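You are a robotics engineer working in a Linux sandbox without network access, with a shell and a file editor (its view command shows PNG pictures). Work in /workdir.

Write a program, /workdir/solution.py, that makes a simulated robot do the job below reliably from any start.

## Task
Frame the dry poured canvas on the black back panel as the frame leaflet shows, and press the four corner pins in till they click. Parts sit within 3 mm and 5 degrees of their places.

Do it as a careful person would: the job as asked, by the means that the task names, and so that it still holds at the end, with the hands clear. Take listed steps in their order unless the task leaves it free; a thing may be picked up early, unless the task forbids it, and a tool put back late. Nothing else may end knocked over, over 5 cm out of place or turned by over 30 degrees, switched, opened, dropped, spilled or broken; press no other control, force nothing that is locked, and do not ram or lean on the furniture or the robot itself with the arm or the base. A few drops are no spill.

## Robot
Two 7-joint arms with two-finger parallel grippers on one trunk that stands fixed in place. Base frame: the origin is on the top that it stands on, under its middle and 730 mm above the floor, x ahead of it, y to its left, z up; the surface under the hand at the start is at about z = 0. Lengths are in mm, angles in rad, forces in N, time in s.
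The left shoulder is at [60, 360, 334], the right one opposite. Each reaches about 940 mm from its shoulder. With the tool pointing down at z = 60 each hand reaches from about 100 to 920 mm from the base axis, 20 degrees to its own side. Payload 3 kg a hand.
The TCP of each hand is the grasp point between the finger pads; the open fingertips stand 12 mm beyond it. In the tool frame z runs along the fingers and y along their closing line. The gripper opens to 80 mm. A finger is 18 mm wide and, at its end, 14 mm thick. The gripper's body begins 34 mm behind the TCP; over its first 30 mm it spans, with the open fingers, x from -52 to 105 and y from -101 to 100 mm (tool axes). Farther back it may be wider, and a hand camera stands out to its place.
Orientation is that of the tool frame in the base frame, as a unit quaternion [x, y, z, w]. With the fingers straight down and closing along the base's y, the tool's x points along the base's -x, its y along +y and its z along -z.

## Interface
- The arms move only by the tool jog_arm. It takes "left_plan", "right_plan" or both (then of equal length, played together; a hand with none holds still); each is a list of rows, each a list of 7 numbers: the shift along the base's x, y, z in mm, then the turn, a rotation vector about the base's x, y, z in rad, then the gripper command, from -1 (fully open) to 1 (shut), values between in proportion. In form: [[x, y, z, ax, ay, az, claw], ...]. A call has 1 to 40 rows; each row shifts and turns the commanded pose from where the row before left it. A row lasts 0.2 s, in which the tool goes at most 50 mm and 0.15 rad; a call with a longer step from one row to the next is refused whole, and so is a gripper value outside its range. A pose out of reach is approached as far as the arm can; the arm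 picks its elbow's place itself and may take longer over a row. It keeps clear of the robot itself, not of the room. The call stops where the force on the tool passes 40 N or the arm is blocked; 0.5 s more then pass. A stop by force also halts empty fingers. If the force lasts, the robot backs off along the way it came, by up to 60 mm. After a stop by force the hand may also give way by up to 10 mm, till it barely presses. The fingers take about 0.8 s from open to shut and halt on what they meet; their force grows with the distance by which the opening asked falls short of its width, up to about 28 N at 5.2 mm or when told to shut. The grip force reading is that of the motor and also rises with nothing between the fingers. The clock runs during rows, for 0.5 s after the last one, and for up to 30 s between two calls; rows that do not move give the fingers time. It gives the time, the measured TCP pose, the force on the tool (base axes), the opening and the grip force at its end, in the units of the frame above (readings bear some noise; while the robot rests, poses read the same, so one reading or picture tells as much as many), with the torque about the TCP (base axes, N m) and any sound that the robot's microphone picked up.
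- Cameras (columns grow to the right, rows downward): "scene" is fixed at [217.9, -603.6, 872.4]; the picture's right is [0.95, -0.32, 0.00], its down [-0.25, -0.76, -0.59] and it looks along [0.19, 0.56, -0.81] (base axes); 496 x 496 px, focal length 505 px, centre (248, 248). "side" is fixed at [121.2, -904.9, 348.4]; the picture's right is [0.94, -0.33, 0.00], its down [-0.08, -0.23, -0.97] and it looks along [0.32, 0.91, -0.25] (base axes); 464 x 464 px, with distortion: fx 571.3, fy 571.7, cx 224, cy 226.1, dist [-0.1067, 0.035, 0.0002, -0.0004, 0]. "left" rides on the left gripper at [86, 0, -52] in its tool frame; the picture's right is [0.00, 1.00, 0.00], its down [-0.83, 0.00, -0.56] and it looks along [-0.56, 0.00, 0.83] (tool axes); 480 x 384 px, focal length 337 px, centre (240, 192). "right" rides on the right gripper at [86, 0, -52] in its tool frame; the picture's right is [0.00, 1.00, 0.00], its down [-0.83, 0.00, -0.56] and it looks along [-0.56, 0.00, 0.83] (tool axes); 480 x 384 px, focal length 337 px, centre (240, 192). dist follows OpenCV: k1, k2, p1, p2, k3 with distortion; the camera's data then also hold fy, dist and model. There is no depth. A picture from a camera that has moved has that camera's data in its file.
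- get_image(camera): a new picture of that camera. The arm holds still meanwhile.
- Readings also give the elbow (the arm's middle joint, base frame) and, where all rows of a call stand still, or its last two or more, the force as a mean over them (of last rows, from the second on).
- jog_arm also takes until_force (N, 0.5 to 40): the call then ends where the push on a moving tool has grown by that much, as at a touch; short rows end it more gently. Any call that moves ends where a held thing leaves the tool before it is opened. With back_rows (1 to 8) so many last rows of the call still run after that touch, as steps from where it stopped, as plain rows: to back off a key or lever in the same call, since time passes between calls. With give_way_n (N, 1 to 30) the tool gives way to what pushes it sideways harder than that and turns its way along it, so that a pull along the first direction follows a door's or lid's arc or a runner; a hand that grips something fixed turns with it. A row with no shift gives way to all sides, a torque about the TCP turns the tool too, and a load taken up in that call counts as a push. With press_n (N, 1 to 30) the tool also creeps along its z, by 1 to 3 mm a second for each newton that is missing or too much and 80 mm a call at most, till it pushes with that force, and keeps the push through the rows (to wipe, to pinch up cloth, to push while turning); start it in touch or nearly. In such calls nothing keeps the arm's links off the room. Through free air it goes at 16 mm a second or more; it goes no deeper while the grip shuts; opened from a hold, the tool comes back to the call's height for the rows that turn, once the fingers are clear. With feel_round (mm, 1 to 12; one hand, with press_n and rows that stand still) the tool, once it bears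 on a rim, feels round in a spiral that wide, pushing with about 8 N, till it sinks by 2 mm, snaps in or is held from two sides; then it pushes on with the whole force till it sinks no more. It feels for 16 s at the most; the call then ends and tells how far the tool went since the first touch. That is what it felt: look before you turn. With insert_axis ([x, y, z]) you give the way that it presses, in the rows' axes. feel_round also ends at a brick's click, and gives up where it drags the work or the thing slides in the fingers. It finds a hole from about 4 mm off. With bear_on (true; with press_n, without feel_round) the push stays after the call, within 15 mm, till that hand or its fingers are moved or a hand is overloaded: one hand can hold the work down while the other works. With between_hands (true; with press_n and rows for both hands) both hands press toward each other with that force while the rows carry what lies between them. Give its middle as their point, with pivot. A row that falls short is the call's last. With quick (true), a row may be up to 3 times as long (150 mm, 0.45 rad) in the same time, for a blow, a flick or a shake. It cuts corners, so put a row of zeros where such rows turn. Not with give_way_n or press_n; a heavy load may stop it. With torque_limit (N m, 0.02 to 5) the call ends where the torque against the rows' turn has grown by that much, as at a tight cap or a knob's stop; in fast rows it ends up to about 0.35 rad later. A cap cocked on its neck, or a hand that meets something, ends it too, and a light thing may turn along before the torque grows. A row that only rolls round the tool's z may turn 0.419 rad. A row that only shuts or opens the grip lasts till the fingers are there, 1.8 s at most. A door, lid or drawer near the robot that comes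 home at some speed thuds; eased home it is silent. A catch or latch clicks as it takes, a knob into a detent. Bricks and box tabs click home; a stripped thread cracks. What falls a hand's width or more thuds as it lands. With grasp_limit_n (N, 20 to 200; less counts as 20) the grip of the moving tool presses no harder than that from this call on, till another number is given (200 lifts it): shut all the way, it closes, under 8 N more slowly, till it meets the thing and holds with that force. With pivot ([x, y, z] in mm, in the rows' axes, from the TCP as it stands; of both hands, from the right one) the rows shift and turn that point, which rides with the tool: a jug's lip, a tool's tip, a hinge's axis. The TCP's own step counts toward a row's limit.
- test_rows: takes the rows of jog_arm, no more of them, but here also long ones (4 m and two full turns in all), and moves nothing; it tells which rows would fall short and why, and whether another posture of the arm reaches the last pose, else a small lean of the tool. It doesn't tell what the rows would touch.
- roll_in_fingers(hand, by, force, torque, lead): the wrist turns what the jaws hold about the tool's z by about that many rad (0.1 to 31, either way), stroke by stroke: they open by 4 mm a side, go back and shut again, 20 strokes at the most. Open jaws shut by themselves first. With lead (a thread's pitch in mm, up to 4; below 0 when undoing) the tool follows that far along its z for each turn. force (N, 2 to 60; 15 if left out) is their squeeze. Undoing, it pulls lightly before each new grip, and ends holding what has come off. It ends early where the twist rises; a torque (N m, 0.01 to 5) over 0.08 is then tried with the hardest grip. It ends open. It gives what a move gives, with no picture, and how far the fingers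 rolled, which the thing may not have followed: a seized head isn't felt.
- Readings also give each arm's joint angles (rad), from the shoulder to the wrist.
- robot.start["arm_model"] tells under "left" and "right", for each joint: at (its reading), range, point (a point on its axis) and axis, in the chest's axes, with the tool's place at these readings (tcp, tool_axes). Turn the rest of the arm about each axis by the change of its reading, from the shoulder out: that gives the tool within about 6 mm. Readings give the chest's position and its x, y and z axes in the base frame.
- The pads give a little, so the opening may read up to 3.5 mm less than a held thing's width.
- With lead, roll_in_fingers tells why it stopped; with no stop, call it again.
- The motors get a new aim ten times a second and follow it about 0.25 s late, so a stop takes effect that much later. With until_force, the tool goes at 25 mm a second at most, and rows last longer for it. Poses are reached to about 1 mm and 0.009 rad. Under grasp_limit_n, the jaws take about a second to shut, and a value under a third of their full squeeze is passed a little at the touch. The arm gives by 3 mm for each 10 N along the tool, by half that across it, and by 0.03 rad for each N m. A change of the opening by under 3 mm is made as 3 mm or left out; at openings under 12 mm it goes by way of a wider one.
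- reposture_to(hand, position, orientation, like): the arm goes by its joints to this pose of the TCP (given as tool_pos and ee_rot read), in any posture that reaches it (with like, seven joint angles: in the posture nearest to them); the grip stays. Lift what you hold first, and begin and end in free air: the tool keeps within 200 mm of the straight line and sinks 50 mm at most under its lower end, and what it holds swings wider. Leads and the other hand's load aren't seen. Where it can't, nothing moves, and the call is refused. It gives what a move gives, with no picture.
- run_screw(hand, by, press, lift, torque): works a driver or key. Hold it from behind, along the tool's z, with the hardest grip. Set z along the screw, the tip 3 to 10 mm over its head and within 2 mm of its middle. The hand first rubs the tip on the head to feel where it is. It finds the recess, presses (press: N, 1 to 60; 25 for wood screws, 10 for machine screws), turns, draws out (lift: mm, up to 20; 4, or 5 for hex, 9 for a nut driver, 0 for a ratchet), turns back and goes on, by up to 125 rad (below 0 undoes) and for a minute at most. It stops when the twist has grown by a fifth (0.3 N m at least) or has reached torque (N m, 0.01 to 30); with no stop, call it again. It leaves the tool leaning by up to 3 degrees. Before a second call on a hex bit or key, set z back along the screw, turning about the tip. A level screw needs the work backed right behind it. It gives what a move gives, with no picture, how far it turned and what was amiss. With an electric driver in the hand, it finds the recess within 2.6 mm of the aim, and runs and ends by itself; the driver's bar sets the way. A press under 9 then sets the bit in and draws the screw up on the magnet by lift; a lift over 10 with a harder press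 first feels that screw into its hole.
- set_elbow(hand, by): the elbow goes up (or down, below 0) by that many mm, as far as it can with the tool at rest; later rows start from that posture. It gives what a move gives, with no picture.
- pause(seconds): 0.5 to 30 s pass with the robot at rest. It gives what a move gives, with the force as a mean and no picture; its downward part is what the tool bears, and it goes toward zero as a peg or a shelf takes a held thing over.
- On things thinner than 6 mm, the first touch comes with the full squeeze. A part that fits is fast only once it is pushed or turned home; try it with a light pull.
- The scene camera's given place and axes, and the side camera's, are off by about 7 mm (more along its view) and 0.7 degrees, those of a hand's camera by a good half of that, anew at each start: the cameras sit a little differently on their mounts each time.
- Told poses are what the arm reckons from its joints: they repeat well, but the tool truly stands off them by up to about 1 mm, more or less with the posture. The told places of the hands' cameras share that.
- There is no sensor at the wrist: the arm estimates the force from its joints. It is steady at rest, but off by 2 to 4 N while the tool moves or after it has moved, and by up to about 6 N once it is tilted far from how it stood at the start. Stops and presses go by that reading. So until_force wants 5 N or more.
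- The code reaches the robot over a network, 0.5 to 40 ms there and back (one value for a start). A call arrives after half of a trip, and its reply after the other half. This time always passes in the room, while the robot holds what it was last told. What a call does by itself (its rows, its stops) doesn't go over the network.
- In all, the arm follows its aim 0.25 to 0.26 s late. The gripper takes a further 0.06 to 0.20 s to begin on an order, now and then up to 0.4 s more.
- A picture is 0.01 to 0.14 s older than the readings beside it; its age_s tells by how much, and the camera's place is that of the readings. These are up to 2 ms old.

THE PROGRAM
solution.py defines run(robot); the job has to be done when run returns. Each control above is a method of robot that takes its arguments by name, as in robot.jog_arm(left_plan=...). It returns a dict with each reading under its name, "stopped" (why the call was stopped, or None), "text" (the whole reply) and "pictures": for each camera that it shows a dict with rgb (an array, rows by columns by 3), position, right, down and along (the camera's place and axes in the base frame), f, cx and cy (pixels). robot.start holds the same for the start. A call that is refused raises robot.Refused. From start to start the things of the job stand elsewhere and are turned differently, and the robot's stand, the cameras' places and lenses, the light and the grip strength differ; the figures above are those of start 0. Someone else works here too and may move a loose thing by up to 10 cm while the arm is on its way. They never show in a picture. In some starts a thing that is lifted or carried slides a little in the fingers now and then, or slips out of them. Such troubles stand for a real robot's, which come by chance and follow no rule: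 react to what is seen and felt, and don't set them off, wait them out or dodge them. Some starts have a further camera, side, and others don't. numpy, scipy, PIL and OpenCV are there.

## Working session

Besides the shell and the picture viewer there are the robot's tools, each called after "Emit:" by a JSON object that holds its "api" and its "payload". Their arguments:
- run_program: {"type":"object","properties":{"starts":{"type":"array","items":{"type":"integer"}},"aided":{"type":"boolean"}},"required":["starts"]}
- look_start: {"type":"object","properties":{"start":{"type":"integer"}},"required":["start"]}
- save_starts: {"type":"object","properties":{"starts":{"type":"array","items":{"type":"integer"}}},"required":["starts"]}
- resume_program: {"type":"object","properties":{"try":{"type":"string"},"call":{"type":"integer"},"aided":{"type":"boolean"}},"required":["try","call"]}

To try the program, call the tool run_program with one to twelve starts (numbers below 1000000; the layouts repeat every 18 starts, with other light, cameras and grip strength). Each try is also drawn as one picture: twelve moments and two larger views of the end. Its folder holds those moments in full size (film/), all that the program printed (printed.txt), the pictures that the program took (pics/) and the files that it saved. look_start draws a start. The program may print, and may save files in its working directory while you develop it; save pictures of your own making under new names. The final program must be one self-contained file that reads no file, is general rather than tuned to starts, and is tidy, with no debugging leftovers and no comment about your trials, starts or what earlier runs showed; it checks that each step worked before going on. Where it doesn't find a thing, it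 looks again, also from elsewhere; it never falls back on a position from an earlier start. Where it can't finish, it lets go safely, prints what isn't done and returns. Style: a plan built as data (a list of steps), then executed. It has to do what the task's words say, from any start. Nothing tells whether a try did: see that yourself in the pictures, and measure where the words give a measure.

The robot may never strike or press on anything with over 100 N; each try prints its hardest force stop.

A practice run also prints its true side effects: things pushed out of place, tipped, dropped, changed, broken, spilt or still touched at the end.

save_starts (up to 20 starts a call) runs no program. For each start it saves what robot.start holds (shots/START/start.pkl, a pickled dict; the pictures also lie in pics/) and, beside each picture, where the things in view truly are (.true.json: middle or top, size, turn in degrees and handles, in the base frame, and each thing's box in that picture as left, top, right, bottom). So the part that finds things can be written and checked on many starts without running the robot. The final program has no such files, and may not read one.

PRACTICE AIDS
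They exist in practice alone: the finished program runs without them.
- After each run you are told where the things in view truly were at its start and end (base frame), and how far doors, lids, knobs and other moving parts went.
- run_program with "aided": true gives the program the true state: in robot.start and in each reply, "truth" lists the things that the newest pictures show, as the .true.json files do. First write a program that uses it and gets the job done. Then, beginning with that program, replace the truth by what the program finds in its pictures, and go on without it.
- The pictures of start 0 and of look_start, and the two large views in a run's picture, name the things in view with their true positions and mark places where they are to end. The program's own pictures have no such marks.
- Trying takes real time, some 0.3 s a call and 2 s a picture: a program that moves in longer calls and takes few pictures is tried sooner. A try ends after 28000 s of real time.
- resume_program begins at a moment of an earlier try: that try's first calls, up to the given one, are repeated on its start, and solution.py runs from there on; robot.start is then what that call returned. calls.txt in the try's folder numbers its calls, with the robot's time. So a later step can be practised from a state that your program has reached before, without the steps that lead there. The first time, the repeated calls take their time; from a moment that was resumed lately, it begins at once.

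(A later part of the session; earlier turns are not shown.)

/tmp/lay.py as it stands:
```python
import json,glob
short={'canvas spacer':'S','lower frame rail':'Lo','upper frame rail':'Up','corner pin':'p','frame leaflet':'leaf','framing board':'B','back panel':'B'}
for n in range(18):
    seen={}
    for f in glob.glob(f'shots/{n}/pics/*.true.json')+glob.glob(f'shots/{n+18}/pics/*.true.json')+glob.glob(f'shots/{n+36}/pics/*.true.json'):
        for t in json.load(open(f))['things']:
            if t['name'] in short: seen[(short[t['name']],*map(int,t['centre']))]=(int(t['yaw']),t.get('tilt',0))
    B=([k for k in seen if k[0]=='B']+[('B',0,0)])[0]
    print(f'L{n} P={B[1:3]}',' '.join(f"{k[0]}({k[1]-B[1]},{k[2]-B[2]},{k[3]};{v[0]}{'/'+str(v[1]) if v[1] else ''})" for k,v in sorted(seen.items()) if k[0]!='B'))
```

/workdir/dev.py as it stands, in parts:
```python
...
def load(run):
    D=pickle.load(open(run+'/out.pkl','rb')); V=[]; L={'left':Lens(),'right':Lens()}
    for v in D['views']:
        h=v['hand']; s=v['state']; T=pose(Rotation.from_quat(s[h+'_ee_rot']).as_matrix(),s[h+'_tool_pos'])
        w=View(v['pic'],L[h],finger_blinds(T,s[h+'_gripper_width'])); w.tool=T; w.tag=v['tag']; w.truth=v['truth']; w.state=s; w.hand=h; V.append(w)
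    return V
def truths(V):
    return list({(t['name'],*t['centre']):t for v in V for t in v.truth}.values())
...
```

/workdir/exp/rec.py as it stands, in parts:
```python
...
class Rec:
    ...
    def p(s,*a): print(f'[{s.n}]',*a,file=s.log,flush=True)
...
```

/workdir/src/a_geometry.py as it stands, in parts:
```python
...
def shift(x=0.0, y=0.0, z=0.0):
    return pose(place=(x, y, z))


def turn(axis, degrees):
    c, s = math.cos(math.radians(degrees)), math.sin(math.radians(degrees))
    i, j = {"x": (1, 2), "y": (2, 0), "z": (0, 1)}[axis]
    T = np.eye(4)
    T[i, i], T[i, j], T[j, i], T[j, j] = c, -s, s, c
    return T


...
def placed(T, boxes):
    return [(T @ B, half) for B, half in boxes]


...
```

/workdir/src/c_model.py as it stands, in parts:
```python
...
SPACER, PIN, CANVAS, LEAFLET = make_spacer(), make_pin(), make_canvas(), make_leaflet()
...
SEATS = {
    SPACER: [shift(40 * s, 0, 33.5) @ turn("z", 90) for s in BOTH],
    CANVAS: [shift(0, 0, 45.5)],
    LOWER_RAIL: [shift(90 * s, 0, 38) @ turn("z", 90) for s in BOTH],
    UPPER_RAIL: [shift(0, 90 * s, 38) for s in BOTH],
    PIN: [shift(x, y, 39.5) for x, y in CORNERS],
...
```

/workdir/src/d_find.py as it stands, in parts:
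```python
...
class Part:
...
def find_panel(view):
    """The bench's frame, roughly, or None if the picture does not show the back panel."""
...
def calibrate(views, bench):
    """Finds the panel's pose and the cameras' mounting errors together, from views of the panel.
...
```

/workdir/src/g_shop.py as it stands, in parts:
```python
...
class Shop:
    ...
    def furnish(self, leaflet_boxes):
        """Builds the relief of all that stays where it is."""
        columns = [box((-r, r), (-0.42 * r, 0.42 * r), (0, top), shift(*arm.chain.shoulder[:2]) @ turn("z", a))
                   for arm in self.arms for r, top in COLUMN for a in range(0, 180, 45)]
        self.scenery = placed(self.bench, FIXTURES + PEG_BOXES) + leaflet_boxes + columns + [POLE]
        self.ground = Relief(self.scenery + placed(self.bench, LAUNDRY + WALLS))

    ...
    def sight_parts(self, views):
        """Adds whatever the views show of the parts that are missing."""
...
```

```bash
cd /workdir; python3 /tmp/lay.py; cat exp/head.py; cat exp/e5.py exp/e6.py
```

```text
L0 P=(353, -52) Lo(-79,127,29;-3) Lo(-52,280,29;-8) S(-158,-147,13;92) S(-69,-291,25;58) Up(0,339,29;0) Up(140,56,29;-88) leaf(278,-19,133;-88) p(-155,41,13;-163/103) p(-49,-128,17;139/83) p(63,-118,17;110/83) p(123,-85,17;29/83)
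L1 P=(353, -52) Lo(66,156,29;-15) Lo(68,301,29;3) S(-155,-236,23;34/9) S(-60,-280,25;-90) Up(0,223,29;0) Up(0,339,29;0) leaf(292,-43,133;-92) p(-172,-374,6;65/83) p(-172,-373,6;65/83) p(-158,14,12;177/65) p(16,-182,17;-106/83) p(124,-136,17;60/83)
L2 P=(303, 98) Lo(-42,183,29;180) Lo(0,281,29;0) S(-162,-196,21;-112/13) S(-9,-369,25;1) Up(0,223,29;0) Up(63,343,29;12) leaf(294,0,133;-90) p(-152,-342,13;-172/105) p(141,-24,18;29/119) p(142,-53,16;20/77) p(153,-98,13;25/103)
L3 P=(353, -52) Lo(0,165,29;0) Lo(0,281,29;0) S(-135,-210,25;101) S(-60,-280,25;-90) Up(-68,355,29;168) Up(139,29,29;86) leaf(290,78,133;-90) p(-142,-100,17;155/116) p(20,-133,17;-82/83) p(46,-181,17;-70/83) p(183,-118,5;171/83)
L4 P=(353, -52) Lo(-162,-6,26;69/12) Lo(0,281,29;0) S(-159,-244,21;-71/15) S(-60,-280,25;-90) Up(-42,187,29;0) Up(0,339,29;0) leaf(292,-3,133;-89) p(-120,-128,17;160/83) p(0,136,17;6/83) p(5,-123,21;-139/93) p(182,-32,5;-164/83)
L5 P=(353, -52) Lo(-115,188,29;169) Lo(39,278,29;-3) S(-82,-133,25;179) S(-60,-280,25;-90) Up(-95,126,29;179) Up(-50,339,29;-6) leaf(277,12,133;-88) p(-168,-301,5;163/83) p(-144,72,15;154/76) p(-121,-163,17;85/83) p(125,35,21;41/93)
L6 P=(0, 0) Lo(303,163,29;0) Lo(303,279,29;0) S(172,-308,25;93) S(292,-374,25;-4) Up(303,221,29;0) Up(352,332,29;6) leaf(573,20,133;-92) p(179,-165,17;120/83) p(237,-181,17;65/83) p(346,135,17;110/83) p(415,-169,17;-27/83)
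L7 P=(303, 48) Lo(0,281,29;0) Lo(61,133,29;-177) S(-115,-280,25;-90) S(-60,-280,25;-90) Up(0,339,29;0) Up(39,226,29;174) leaf(292,-7,133;-90) p(-156,-275,12;-152/102) p(-146,-38,15;154/74) p(-122,-135,17;148/83) p(152,-106,12;40/65)
L8 P=(353, 48) Lo(0,165,29;0) Lo(68,274,29;3) S(-176,-264,10;96/90) S(-115,-280,25;-90) Up(-21,339,29;-4) Up(0,223,29;0) leaf(284,-40,133;-90) p(-196,-172,5;-136/83) p(-157,-75,12;150/101) p(-150,129,13;-39/106) p(-119,-19,17;-21/83)
L9 P=(353, 48) Lo(0,281,29;0) Lo(46,170,29;-2) S(-128,-120,25;89) S(-95,-291,25;30) Up(0,223,29;0) Up(0,339,29;0) leaf(285,87,133;-91) p(-137,-355,17;101/80) p(-133,100,17;-99/82) p(22,-386,12;-93/65) p(121,-146,17;80/83)
L10 P=(303, 98) Lo(0,165,29;0) Lo(0,281,29;0) S(-139,-250,25;65) S(-60,-280,25;-90) Up(0,223,29;0) Up(0,339,29;0) leaf(289,7,133;-93) p(-121,-374,16;-9/79) p(-13,-135,17;-57/83) p(143,57,17;45/116) p(160,78,5;-16/83)
L11 P=(0, 0) Lo(303,163,29;0) Lo(303,279,29;0) S(188,-282,25;-90) S(243,-282,25;-90) Up(303,221,29;0) Up(303,337,29;0) leaf(592,-27,133;-90) p(140,-242,5;173/83) p(231,-120,17;47/83) p(378,-160,40;-90) p(446,10,16;30/113)
L12 P=(353, 98) Lo(-55,156,29;17) Lo(0,281,29;0) S(-161,-258,21;73/15) S(172,-284,10;87/90) Up(-63,350,29;-169) Up(0,223,29;0) leaf(297,-24,133;-91) p(-77,-377,17;-104/116) p(158,-61,12;28/65)
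L13 P=(353, -2) Lo(0,165,29;0) Lo(0,281,29;0) S(-141,-297,25;-92) S(-60,-280,25;-90) Up(-35,377,29;-1) Up(0,223,29;0) leaf(290,28,133;-91) p(-152,76,13;-152/104) p(-87,129,17;-68/83) p(94,-121,17;-39/83) p(158,16,5;-44/83)
L14 P=(353, 48) Lo(0,165,29;0) Lo(0,281,29;0) S(-115,-280,25;-90) S(-60,-280,25;-90) Up(-18,345,29;-170) Up(0,223,29;0) leaf(298,-28,133;-90) p(145,-13,15;53/111) p(151,35,12;0/65)
L15 P=(353, -52) Lo(0,281,29;0) Lo(20,174,29;-1) S(-115,-280,25;-90) S(-60,-280,25;-90) Up(0,223,29;0) Up(0,339,29;0) leaf(258,-85,133;-90) p(-183,-267,5;-17/83) p(-130,-120,17;148/83) p(-80,-386,12;-88/65) p(136,-35,17;-26/83)
L16 P=(353, 48) Lo(-17,135,29;-3) Lo(0,281,29;0) S(-135,-265,25;88) S(-60,-280,25;-90) Up(22,231,29;175) Up(90,365,29;-175) leaf(294,0,133;-90) p(-124,73,17;94/83) p(-66,-385,12;-92/65) p(143,-177,17;18/83) p(156,-35,12;-27/65)
L17 P=(303, -52) Lo(-40,268,29;-4) Lo(61,138,29;179) S(-115,-280,25;-90) S(-61,-288,25;77) Up(-69,187,29;-4) Up(52,345,29;-175) leaf(283,27,133;-89) p(-142,5,16;173/77) p(-127,-55,17;-103/83) p(-107,-134,17;169/83) p(-6,-138,17;-109/83)

import pickle, time
np.set_printoptions(precision=2,suppress=True,linewidth=200)
DOWN=turn('y',180); CAM=np.array([86.,0,-52])
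def tool(p,yaw=0,pitch=0,roll=0): return shift(*p)@turn('z',yaw)@turn('y',pitch)@turn('x',roll)@DOWN
def fingers(T,w): return [box((-13,13),(s*(w/2-4),s*(w/2+30)),(-40,14),T) for s in (-1,1)]
def panel_shape(half=100,r=3.8,rt=2.7,zt=6,h=9,hole=3.5,th=9,pi=(40,30),po=(90,40),hc=90):
    S=Shape([box((-half,half),(-half,half),(-th,0))]).add_prism([(-half,-th),(half,-th),(half,0),(-half,0)],half,4)
    for a in(-1,1):
        for b in (-1,1):
            for x,y in (pi,po,po[::-1]): S.lathes.append((np.array([a*x,b*y,0.]),[(0,0),(r,0),(r,zt),(rt,h),(0,h)]))
            S.rings.append((np.array([a*hc,b*hc,0.]),hole,1))
    return S
def STOPS(P): return [box((-41,41),(100.5,110),(-9,-2.3),P@turn('z',a)) for a in (0,90,180,270)]
def calibrate(V,S,P,zfree=False):
    M={h:np.eye(4) for h in('left','right')}
    for reach in (14,10,7,5,3,2,2,1.5):
        H=np.diag(np.r_[[1/16]*3,[1/0.01**2]*3,[1/16]*3,[1/0.01**2]*3,1e-4,1e-4,1e-4 if zfree else 1e6,1e12,1e12,1]*0.01); g=np.zeros(18); res=[]
        for v in V:
            v.camera=v.told@M[v.hand]
            at,sl,mf,w=v.edge_equations(S,P,reach,STOPS(P))
            J=np.zeros((len(at),18)); k=0 if v.hand=='left' else 6
            J[:,k:k+6]=-motion_rows(at,sl,v.camera); J[:,12:]=motion_rows(at,sl,P)
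            H+=J.T*w@J; g+=J.T@(w*mf); res.append(np.sqrt((w*mf**2).sum()/w.sum()))
        d=np.linalg.solve(H,g); M['left']=M['left']@twist(d[:6]); M['right']=M['right']@twist(d[6:12]); P=P@twist(d[12:])
    return M,P,res
def spacer_shape(L=74,h=16,H=25,m=49,c=3,w=10,wm=10):
    return Shape([box((-L,L),(-w,w),(0,h)),box((-m,m),(-wm,wm),(h,H-c))]).add_prism([(-L,0),(L,0),(L,h),(m,h),(m,H-c),(m-c,H),(-m+c,H),(-m,H-c),(-m,h),(-L,h)],w)
def lower_shape(L=100,H=34,h=17,m=79.5,w=10,r=3.5,hc=90):
    S=Shape([box((-L,L),(-w,w),(0,h)),box((-m,m),(-w,w),(h,H))]).add_prism([(-L,0),(L,0),(L,h),(m,h),(m,H),(-m,H),(-m,h),(-L,h)],w)
    S.rings=[(np.array([s*hc,0,h]),r,1) for s in(-1,1)]; return S
def upper_shape(L=100,H=34,h=17,m=79.5,w=10,r=3.5,hc=90):
    S=Shape([box((-L,L),(-w,w),(h,H)),box((-m,m),(-w,w),(0,h))]).add_prism([(-m,0),(m,0),(m,h),(L,h),(L,H),(-L,H),(-L,h),(-m,h)],w)
    S.rings=[(np.array([s*hc,0,H]),r,1) for s in(-1,1)]; return S
def pin_shape(rh=7.5,lh=9,rs=3,rt=1.5,lt=3,L=49,ch=0.5):
    S=Shape([]); S.lathes.append((np.zeros(3),[(0,-L),(rt,-L),(rs,-L+lt),(rs,-lh),(rh,-lh),(rh,-ch),(rh-ch,0),(0,0)])); return S
def deg(T): return untwist(T)*[1,1,1,57.3,57.3,57.3]
class X:
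    def __init__(s,robot):
        s.robot=robot; s.st=dict(robot.start); s.out=[]; s.log=open('log.txt','w'); s.M={'left':np.eye(4),'right':np.eye(4)}
        s.claw={h:(-1 if s.st[h+'_gripper_force']<5 and s.st[h+'_gripper_width']>78 else 1 if s.st[h+'_gripper_force']>5 else 1-s.st[h+'_gripper_width']/40) for h in('left','right')}; s.n=0
    def p(s,*a): print(f'[{s.n}]',*a,file=s.log,flush=True)
    def T(s,h): return pose(Rotation.from_quat(s.st[h+'_ee_rot']).as_matrix(),s.st[h+'_tool_pos'])
    def F(s,h): return np.array(s.st[h+'_contact_force'])
    def rows(s,h,Ts,step=40,n=None):
        A=s.T(h); rows=[]
        for B in Ts:
            d=step_between(A,B); k=n or int(max(np.linalg.norm(d[:3])/step,np.linalg.norm(d[3:])/0.13))+1
            rows+=[[*map(float,d/k),s.claw[h]]]*k; A=B
        return rows
    def jog(s,**k):
        s.n+=1; r=s.robot.jog_arm(**k); s.st.update(r); return r
    def say(s,h,tag,goal=None):
        r=s.st; s.p(tag,h,'pos',np.array(r[h+'_tool_pos']),'err',None if goal is None else step_between(goal,s.T(h))*[1,1,1,57.3,57.3,57.3],'F',s.F(h),'Tq',r[h+'_torque'],'w',r[h+'_gripper_width'],r[h+'_gripper_force'],r.get('stopped'),[l for l in r['text'].split('\n') if 'sound' in l.lower() or 'click' in l or 'thud' in l])
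    def move(s,h,*Ts,step=40,tag=None,**k):
        r=s.jog(**{h+'_plan':s.rows(h,Ts,step)},**k)
        if tag or r['stopped'] or np.linalg.norm(s.T(h)[:3,3]-Ts[-1][:3,3])>2: s.say(h,tag,Ts[-1])
        return r
    def still(s,h,n=3,tag='still',**k):
        r=s.jog(**{h+'_plan':[[0,0,0,0,0,0,s.claw[h]]]*n},**k); s.say(h,tag); return r
    def grip(s,h,w,n=3,**k):
        s.claw[h]=1-w/40; return s.still(h,n,'grip %g'%w,**k)
    def shot(s,h,tag=''):
        s.n+=1; g=s.robot.get_image(camera=h); s.truth=g.get('truth')
        s.out.append(dict(tag=tag,hand=h,pic=g['pictures'][h],state={k:v for k,v in s.st.items() if k not in('text','pictures','truth','arm_model')},truth=g.get('truth')))
        v=View(g['pictures'][h],h,fingers(s.T(h),s.st[h+'_gripper_width'])); v.camera=v.told@s.M[h]; return v
    def look(s,h,campos,pitch,yaw=0,tag=''):
        s.move(h,tool(campos,yaw,pitch)@shift(*-CAM)); return s.shot(h,tag)
    def aim(s,h,target,dist,pitch,yaw,tag=''):
        return s.look(h,np.array(target)-dist*tool((0,0,0),yaw,pitch)[:3,:3]@[-0.562,0,0.827],pitch,yaw,tag)
    def save(s): pickle.dump(dict(views=s.out,start=s.robot.start),open('out.pkl','wb'))
    def park(s,h): s.move(h,shift(z=max(0,200-s.T(h)[2,3]))@s.T(h),tool((420,430,300) if h=='left' else (440,-600,300)))
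    def tell(s,*names):
        for t in s.truth or []:
            if any(n in t['name'] for n in names): s.p('   truth',t['name'],t['centre'],t['yaw'],t.get('tilt'))
    def calibrate(x):
        x.park('left'); x.move('right',tool([380,-330,350]))
        x.look('right',[330,20,440],34,0,'first')
        P=np.array([t['centre'] for t in x.truth if t['name'] in('back panel','framing board')][0]); P[2]=21; V=[]
        for h,s in (('right',-1),('left',1)):
            if s>0: x.move(h,tool([380,200,300]))
            V+=[x.aim(h,P,240,20,s*50,'cal'),x.aim(h,P,240,-5,0,'cal'),x.aim(h,P,240,34,0,'cal'),x.aim(h,P,240,10,-s*100,'cal')]
            x.park(h)
        x.M,x.P,res=calibrate(V,panel_shape(),shift(*P))
        x.p('panel',deg(x.P),np.array(res)); pickle.dump((x.M,x.P),open('/tmp/cal.pkl','wb')); x.p(repr({k:untwist(m).round(6).tolist() for k,m in x.M.items()}),untwist(x.P).round(6).tolist())

    def where(x,name,near):
        c=[t for t in x.truth if name in t['name']]
        return min(c,key=lambda t:np.linalg.norm(np.array(t['centre'])-near))
    def bar(x,h,name,S,H,near,yaw,D,off=0,depth=13,force=15,open_to=40):
        P=x.P; T=shift(*near)
        x.aim(h,near,200,20,yaw,name)
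        while True:
            t=x.where(name,T[:3,3]); a=(t['yaw']-yaw+90)%180-90+yaw
            T=shift(*t['centre'])@turn('z',a)@shift(z=-H/2)
            V=[x.aim(h,T[:3,3],200,20,a,name),x.aim(h,T[:3,3],200,10,a-30,name)]
            T,sh=fit(S,T,V,(3,3,.3,.1,.1,3)); x.p(name,deg(inverse(P)@T),sh)
            G=T@shift(off,0,H+12-depth)@DOWN
            x.claw[h]=1-open_to/40
            x.move(h,shift(z=40)@G,tag='above'); x.shot(h,'above')
            if x.where(name,T[:3,3])['centre']==t['centre']: break
        x.move(h,G,step=15,tag='at'); x.grip(h,0,5)
        held=inverse(x.T(h))@T
        x.move(h,shift(z=70)@x.T(h),step=20,tag='lifted')
        v=x.shot(h,'held'); T2,sh=fit(S,x.T(h)@held,[v],(2,1,1,2,1,1)); x.p('held',deg(held),deg(inverse(x.T(h))@T2),sh); held=inverse(x.T(h))@T2
        goal=P@D@inverse(held)
        x.move(h,shift(z=70)@goal,shift(z=40 if H>30 else 16)@goal,tag='over')
        v=x.shot(h,'over'); T2,sh=fit(S,x.T(h)@held,[v],(2,1,1,2,1,1)); held=inverse(x.T(h))@T2
        P2,sh2=fit(panel_shape(),P,[v],(1,1,.3,.1,.1,.5),placed(T2,S.boxes)+STOPS(P)+x.boxes,reaches=(4,3,2,2)); x.p('panel',deg(inverse(P)@P2),sh2,'part',deg(inverse(P2@D)@T2),sh)
        goal=P2@D@inverse(held)
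        x.move(h,shift(z=-4 if H<30 else depth-0.5)@goal,step=2,until_force=force,tag='down'); x.still(h)
        v=x.shot(h,'down'); x.p(x.where(name,(P@D)[:3,3]))
        x.grip(h,28); x.move(h,shift(z=80)@x.T(h)); x.shot(h,'left'); x.p(x.where(name,(P@D)[:3,3])); x.boxes+=placed(P@D,S.boxes)
    def both(s,L,R,step=30,tag='both',**k):
        d=[step_between(s.T(h),T) for h,T in(('left',L),('right',R))]
        n=int(max(max(np.linalg.norm(e[:3])/step,np.linalg.norm(e[3:])/.13) for e in d))+1
        s.jog(left_plan=s.rows('left',[L],n=n),right_plan=s.rows('right',[R],n=n),**k); s.say('left',tag,L); s.say('right',tag,R)
    def carry(s,d,n,tag='carry',**k):
        r=s.jog(**{h+'_plan':[[*map(float,np.array(d)/n),0,0,0,s.claw[h]]]*n for h in('left','right')},**k); s.say('left',tag); s.say('right',tag); s.p(r['text'][:0],'gap',s.T('left')[:3,3]-s.T('right')[:3,3])

    def known(x):
        x.M={k:twist(v) for k,v in {'left': [-0.688608, -1.92962, -1.738991, 0.004788, -0.006183, -7.2e-05], 'right': [0.486193, 1.735717, -8.058233, -0.002005, -4.9e-05, -0.002551]}.items()}
        x.P=twist([352.243383, 47.6, 20.874631, 1e-06, 0.0, 0.001]); x.boxes=[box((-75,75),(-75,75),(0,33),x.P)]
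    def reset(x,h,T,like):
        x.n+=1; r=x.robot.reposture_to(hand=h,position=T[:3,3].tolist(),orientation=Rotation.from_matrix(T[:3,:3]).as_quat().tolist(),like=like); x.st.update(r); x.say(h,'reposture',T); x.p(r[h+'_joint angles'],r['t'])

    def pin(x,h,near,corner,yaw,beta=45):
        S=pin_shape(); P=x.P; near=np.array(near,float)
        x.aim(h,near,200,20,0,'pin')
        while True:
            t=x.where('pin',near); near=np.array(t['centre'])
            T=shift(*near)@turn('z',t['yaw']+90)@turn('y',t['tilt'])@shift(z=24.5)
            V=[x.aim(h,near,170,15,30,'pin'),x.aim(h,near,170,15,-30,'pin')]
            for v in V: chroma(v)
            c=[fit(S,shift(*near)@turn('z',t['yaw']+a)@turn('y',t['tilt'])@shift(z=24.5),V,(3,3,3,5,5,.01)) for a in (0,90,180,270)]
            T,sh=max(c,key=lambda c:c[1]); x.p('pin',t,[round(k[1],2) for k in c],apply(T,(0,0,-24.5)),T[:3,2])
            d=-T[:3,2]; y=unit(np.cross(UP,d)); up=np.cross(d,y); b=math.radians(beta)
            z=math.cos(b)*d-math.sin(b)*up; X_=math.sin(b)*d+math.cos(b)*up
            G=pose(np.c_[X_,np.cross(z,X_),z],apply(T,(0,0,-4.5)))@shift(3,0,-8)
            x.claw[h]=1-28/40
            x.move(h,shift(z=90)@G,shift(z=30)@G,tag='above'); x.shot(h,'above')
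            if x.where('pin',near)['centre']==t['centre']: break
        x.move(h,G,step=5,tag='at',until_force=8); x.grip(h,0,5); held=inverse(x.T(h))@T
        x.move(h,shift(z=100)@x.T(h),step=20,tag='lifted')
        def seen(tag):
            v=x.shot(h,tag); chroma(v); T2,sh=fit(S,x.T(h)@held,[v],(2,2,2,4,4,.01),reaches=(12,8,6,4,3,2,2)); H=inverse(x.T(h))@T2
            t=x.where('pin',T2[:3,3]); x.p(tag,'head',held[:3,3],H[:3,3],'tip',apply(held,(0,0,-49)),apply(H,(0,0,-49)),sh,'centre',apply(T2,(0,0,-24.5)),t['centre'],t['tilt'],t['yaw']); return H
        held=seen('held')
        hole=apply(P,(*corner,34)); R=tool((0,0,0),yaw,-beta); a=R[:3,:3]@held[:3,2]; R=twist(np.r_[0,0,0,np.cross(a,UP)])@R
        goal=shift(*(hole-apply(R@held,(0,0,-49))))@R
        x.move(h,shift(z=50)@goal,shift(z=5)@goal,tag='over'); seen('over')
        x.move(h,shift(z=-20)@goal,step=2,until_force=6,tag='in'); seen('down')
        x.grip(h,26); x.move(h,x.T(h)@shift(z=-50)); x.shot(h,'left'); x.p(x.where('pin',hole))
        G=tool(hole+[0,0,12+9],yaw); x.claw[h]=1
        x.move(h,shift(z=60)@G,shift(z=25)@G); x.shot(h,'press')
        x.move(h,shift(z=-8)@G,step=2,until_force=8,tag='touch'); x.p(x.st['text'][:300]); x.shot(h,'press'); x.p(x.where('pin',hole))
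        x.move(h,shift(z=-12)@G,step=2,until_force=30,tag='press'); x.p(x.st['text']);  x.shot(h,'press'); x.p(x.where('pin',hole))
        x.claw[h]=-1; x.move(h,shift(z=100)@G)
def chroma(v):
    s=cv2.GaussianBlur(v.rgb,(0,0),0.7)
    c=np.clip(1-(s[...,2]+4)/(s[...,0]+4),0,0.8)*200
    im=np.dstack([c,s.mean(2)*0.3,0*c]).astype(np.float32)
    v.slopes=[cv2.Scharr(im,-1,dx,1-dx,scale=1/32) for dx in (1,0)]
def run(robot):
    x=X(robot); x.known(); P=x.P; h='left'; x.park('right')
    x.reset(h,tool((380,200,250),-90),[0.2,0,0.2,2.3,0,0.8,-1])
    Lo,Up=lower_shape(),upper_shape()
    x.bar(h,'lower',Lo,34,apply(P,(0,165,0)),0,shift(90,0,0)@turn('z',-90),off=-20,depth=7)
    x.bar(h,'lower',Lo,34,apply(P,(0,281,0)),0,shift(-90,0,0)@turn('z',-90),off=-20,depth=7)
    x.bar(h,'upper',Up,34,apply(P,(0,223,0)),0,shift(0,-90.3,0),off=-20,depth=7,force=8)
    x.bar(h,'upper',Up,34,apply(P,(-18,345,0)),0,shift(0,90.3,0),off=-20,depth=7,force=8)
    x.aim(h,P[:3,3],240,20,0,'done'); x.tell('rail')
    x.save()
def run(robot):
    x=X(robot); x.known(); P=x.P; h='right'
    try:
        x.move('left',tool((400,200,250))); x.park('left'); x.move(h,tool((380,-100,250))); x.move('left',tool((380,520,380),0))
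        Lo,Up=lower_shape(),upper_shape()
        x.bar(h,'upper',Up,34,apply(P,(-18,345,0)),0,shift(0,90.3,0),off=-20,depth=7,force=8)
        x.pin(h,(504,83,12),(90,-90),60)
        x.pin(h,(498,36,15),(-90,-90),60)
    finally: x.save()
```

View /workdir/start0/pics/000_scene.png

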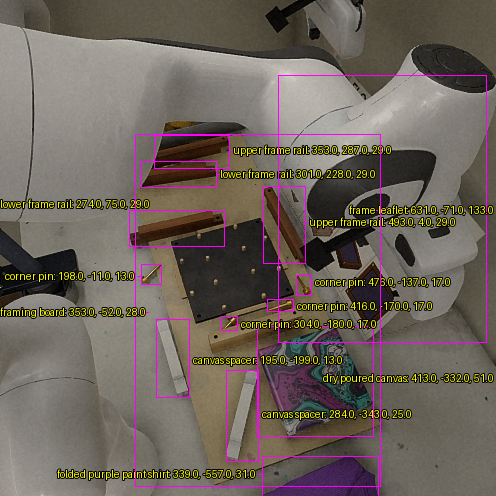

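```bash
cd /workdir; ls v pics old runs/017_start186 runs/014_start14; cat runs/017_start186/log.txt | cut -c1-220 | head -30
```

```text
old:
b_vision_0.py

pics:

runs/014_start14:
calls.txt
film
film.png
log.txt
out.pkl
pics
printed.txt
solution.py

runs/017_start186:
calls.txt
film
film.png
log.txt
out.pkl
pics
printed.txt
solution.py

v:
a.png
b.png
scenes0.png
scenes1.png
[1] jog survey/look/go/park/travel  t=4 L12 p(529.5 400.0 400.0) F(1.4 0.5 -2.9) w79.9 q(-0.1 -0.3 -0.0 2.2 -0.0 1.2 -0.1) e(54 362 661) 
[2] jog survey/look/go/travel  t=9 R21 p(371.7 19.2 349.1) F(-0.3 -0.3 -1.7) w79.9 q(0.4 0.1 0.4 1.9 0.4 1.6 0.7) e(148 -294 642) 
[3] rep survey/look/go/travel/straighten  t=10 R0 p(371.9 19.3 348.5) F(-0.7 -1.8 -1.0) w79.9 q(0.6 0.1 0.1 1.9 0.4 1.6 0.7) e(144 -290 642) 
[4] picture 0 survey/look/look right
[5] jog survey/look/go/travel  t=15 R13 p(305.3 -9.9 176.2) F(-0.5 0.5 -1.4) w79.9 q(0.6 -0.1 0.3 2.6 0.7 0.6 1.2) e(90 -312 656) 
[6] picture 1 survey/look/look right
[7] jog survey/look/go/travel  t=19 R13 p(241.3 -6.2 163.4) F(0.1 1.0 -1.3) w79.9 q(0.7 -0.2 0.5 2.8 -0.0 0.5 1.1) e(56 -315 658) 
[8] rep survey/look/go/travel/straighten  t=20 R0 p(240.9 -6.9 162.3) F(-0.2 0.0 -0.4) w79.9 q(1.1 -0.1 0.1 2.8 -0.2 0.5 1.2) e(75 -324 658) 
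[9] picture 2 survey/look/look right
[10] jog survey/look/go/travel  t=24 R14 p(344.0 -6.7 170.0) F(0.1 -0.7 -1.8) w79.9 q(0.9 0.2 -0.2 2.2 0.5 1.2 0.5) e(161 -252 625) 
[11] picture 3 survey/look/look right
[12] jog survey/look/go/travel  t=29 R20 p(307.6 -29.5 172.8) F(-0.9 -1.2 0.7) w79.9 q(1.0 -0.1 -0.0 2.6 -0.2 0.8 -0.6) e(96 -308 654) 
[13] picture 4 survey/look/look right
[14] jog survey/look/go/travel  t=34 R20 p(342.3 -77.4 318.8) F(-0.8 -0.3 -1.5) w79.9 q(0.8 -0.4 -0.0 2.6 -0.0 1.0 0.8) e(21 -403 655) 
[15] picture 5 survey/look/look right
[16] jog survey/look/go/travel  t=38 R19 p(302.1 -66.6 252.4) F(0.7 -0.4 0.5) w79.9 q(1.0 -0.1 0.0 2.4 -0.3 1.4 -0.4) e(87 -313 656) 
[17] picture 6 survey/look/look right
[18] jog survey/look/go/travel  t=41 R10 p(301.2 -196.7 252.3) F(-2.2 0.2 0.4) w79.9 q(0.9 -0.4 -0.1 2.7 -0.4 1.3 -0.5) e(33 -405 656) 
[19] picture 7 survey/look/look right
[20] jog survey/look/go/travel  t=44 R10 p(301.4 -321.7 252.0) F(0.9 1.1 0.3) w79.9 q(0.7 -0.7 -0.2 2.9 -0.6 1.4 -0.7) e(-42 -478 621) 
[21] picture 8 survey/look/look right
[22] jog survey/look/go/park/travel  t=49 R19 p(530.3 -400.8 398.2) F(0.2 -0.5 -0.6) w79.9 q(0.5 -0.3 -0.5 2.2 -0.2 1.2 0.0) e(53 -408 657) 
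[23] rep survey/look/go/park/travel/straighten  t=51 R0 p(530.5 -400.0 399.9) F(-1.7 -0.7 -0.2) w79.9 q(-0.1 -0.3 -0.0 2.2 -0.0 1.2 -0.1) e(54 -360 661) 
[24] jog survey/look/go/travel  t=56 L23 p(305.7 -3.0 176.3) F(-0.3 -0.5 -3.9) w79.9 q(0.3 -0.1 0.6 2.6 0.7 0.6 1.2) e(90 301 654) 
[25] rep survey/look/go/travel/straighten  t=58 L0 p(305.6 -3.6 175.8) F(1.7 -0.5 -4.6) w79.9 q(0.9 -0.1 -0.0 2.6 0.6 0.6 1.3) e(100 308 654) 
[26] picture 9 survey/look/look left
[27] jog survey/look/go/travel  t=61 L13 p(241.0 -6.8 162.0) F(2.3 1.4 -1.5) w79.9 q(0.9 -0.1 0.2 2.7 -0.1 0.5 1.2) e(76 312 657) 
[28] picture 10 survey/look/look left
[29] jog survey/look/go/travel  t=65 L14 p(343.5 -7.0 168.8) F(0.2 0.1 -4.0) w79.9 q(0.8 0.2 -0.0 2.2 0.4 1.2 0.5) e(171 252 622) 
[30] picture 11 survey/look/look left
```

```bash
cd /workdir; mkdir -p worlds; cat > /tmp/mkworld.py <<'EOF'
exec(open('/workdir/dev.py').read())
class Fake:
    def __init__(s,start): s.start=start
for run in sorted(glob.glob('runs/007_*')+glob.glob('runs/017_*'))[int(sys.argv[1])::2]:
    D=pickle.load(open(run+'/out.pkl','rb')); n=int(run[-3:])%18
    start={k:v for k,v in D['start'].items() if k not in('pictures','truth')}
    V=load(run); Tr=truths(V)
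    tl=[t for t in Tr if 'leaflet' in t['name']][0]
    L=shift(*tl['centre'][:2])@turn('z',tl['yaw']+90)@shift(-102)
    if '017' in run: B,parts=D['bench'],D['parts']
    else:
        B,q=calibrate([v for v in V if v.tag=='cal'],find_panel(V[0]))
        shop=Shop(Fake(start)); shop.bench=B; shop.furnish(placed(L,LEAFLET.boxes))
        shop.sight_parts([v for v in V if v.tag in('first','survey','leaflet')])
        parts=[(p.shape.name,p.T) for p in shop.parts]
    pickle.dump(dict(start=start,bench=B,leaflet=L,parts=parts),open(f'worlds/{n}.pkl','wb')); print(n,len(parts),flush=True)
EOF
export OMP_NUM_THREADS=1; python3 /tmp/mkworld.py 0 & python3 /tmp/mkworld.py 1; wait
cat >> dev.py <<'EOF'
class Fake:
    def __init__(s,start): s.start=start
def world(n):
    D=pickle.load(open(f'/workdir/worlds/{n}.pkl','rb')); shop=Shop(Fake(D['start'])); shop.bench=D['bench']; shop.furnish(placed(D['leaflet'],LEAFLET.boxes))
    S={s.name:s for s in SEATS}; shop.parts=[Part(S[k],T) for k,T in D['parts']]; return shop
EOF
```

```text
1 11
0 11
3 11
2 11
5 11
4 11
9 11
8 11
12 11
10 11
17 11
7 11
13 11
16 11
14 11
6 11
11 11
15 11
```

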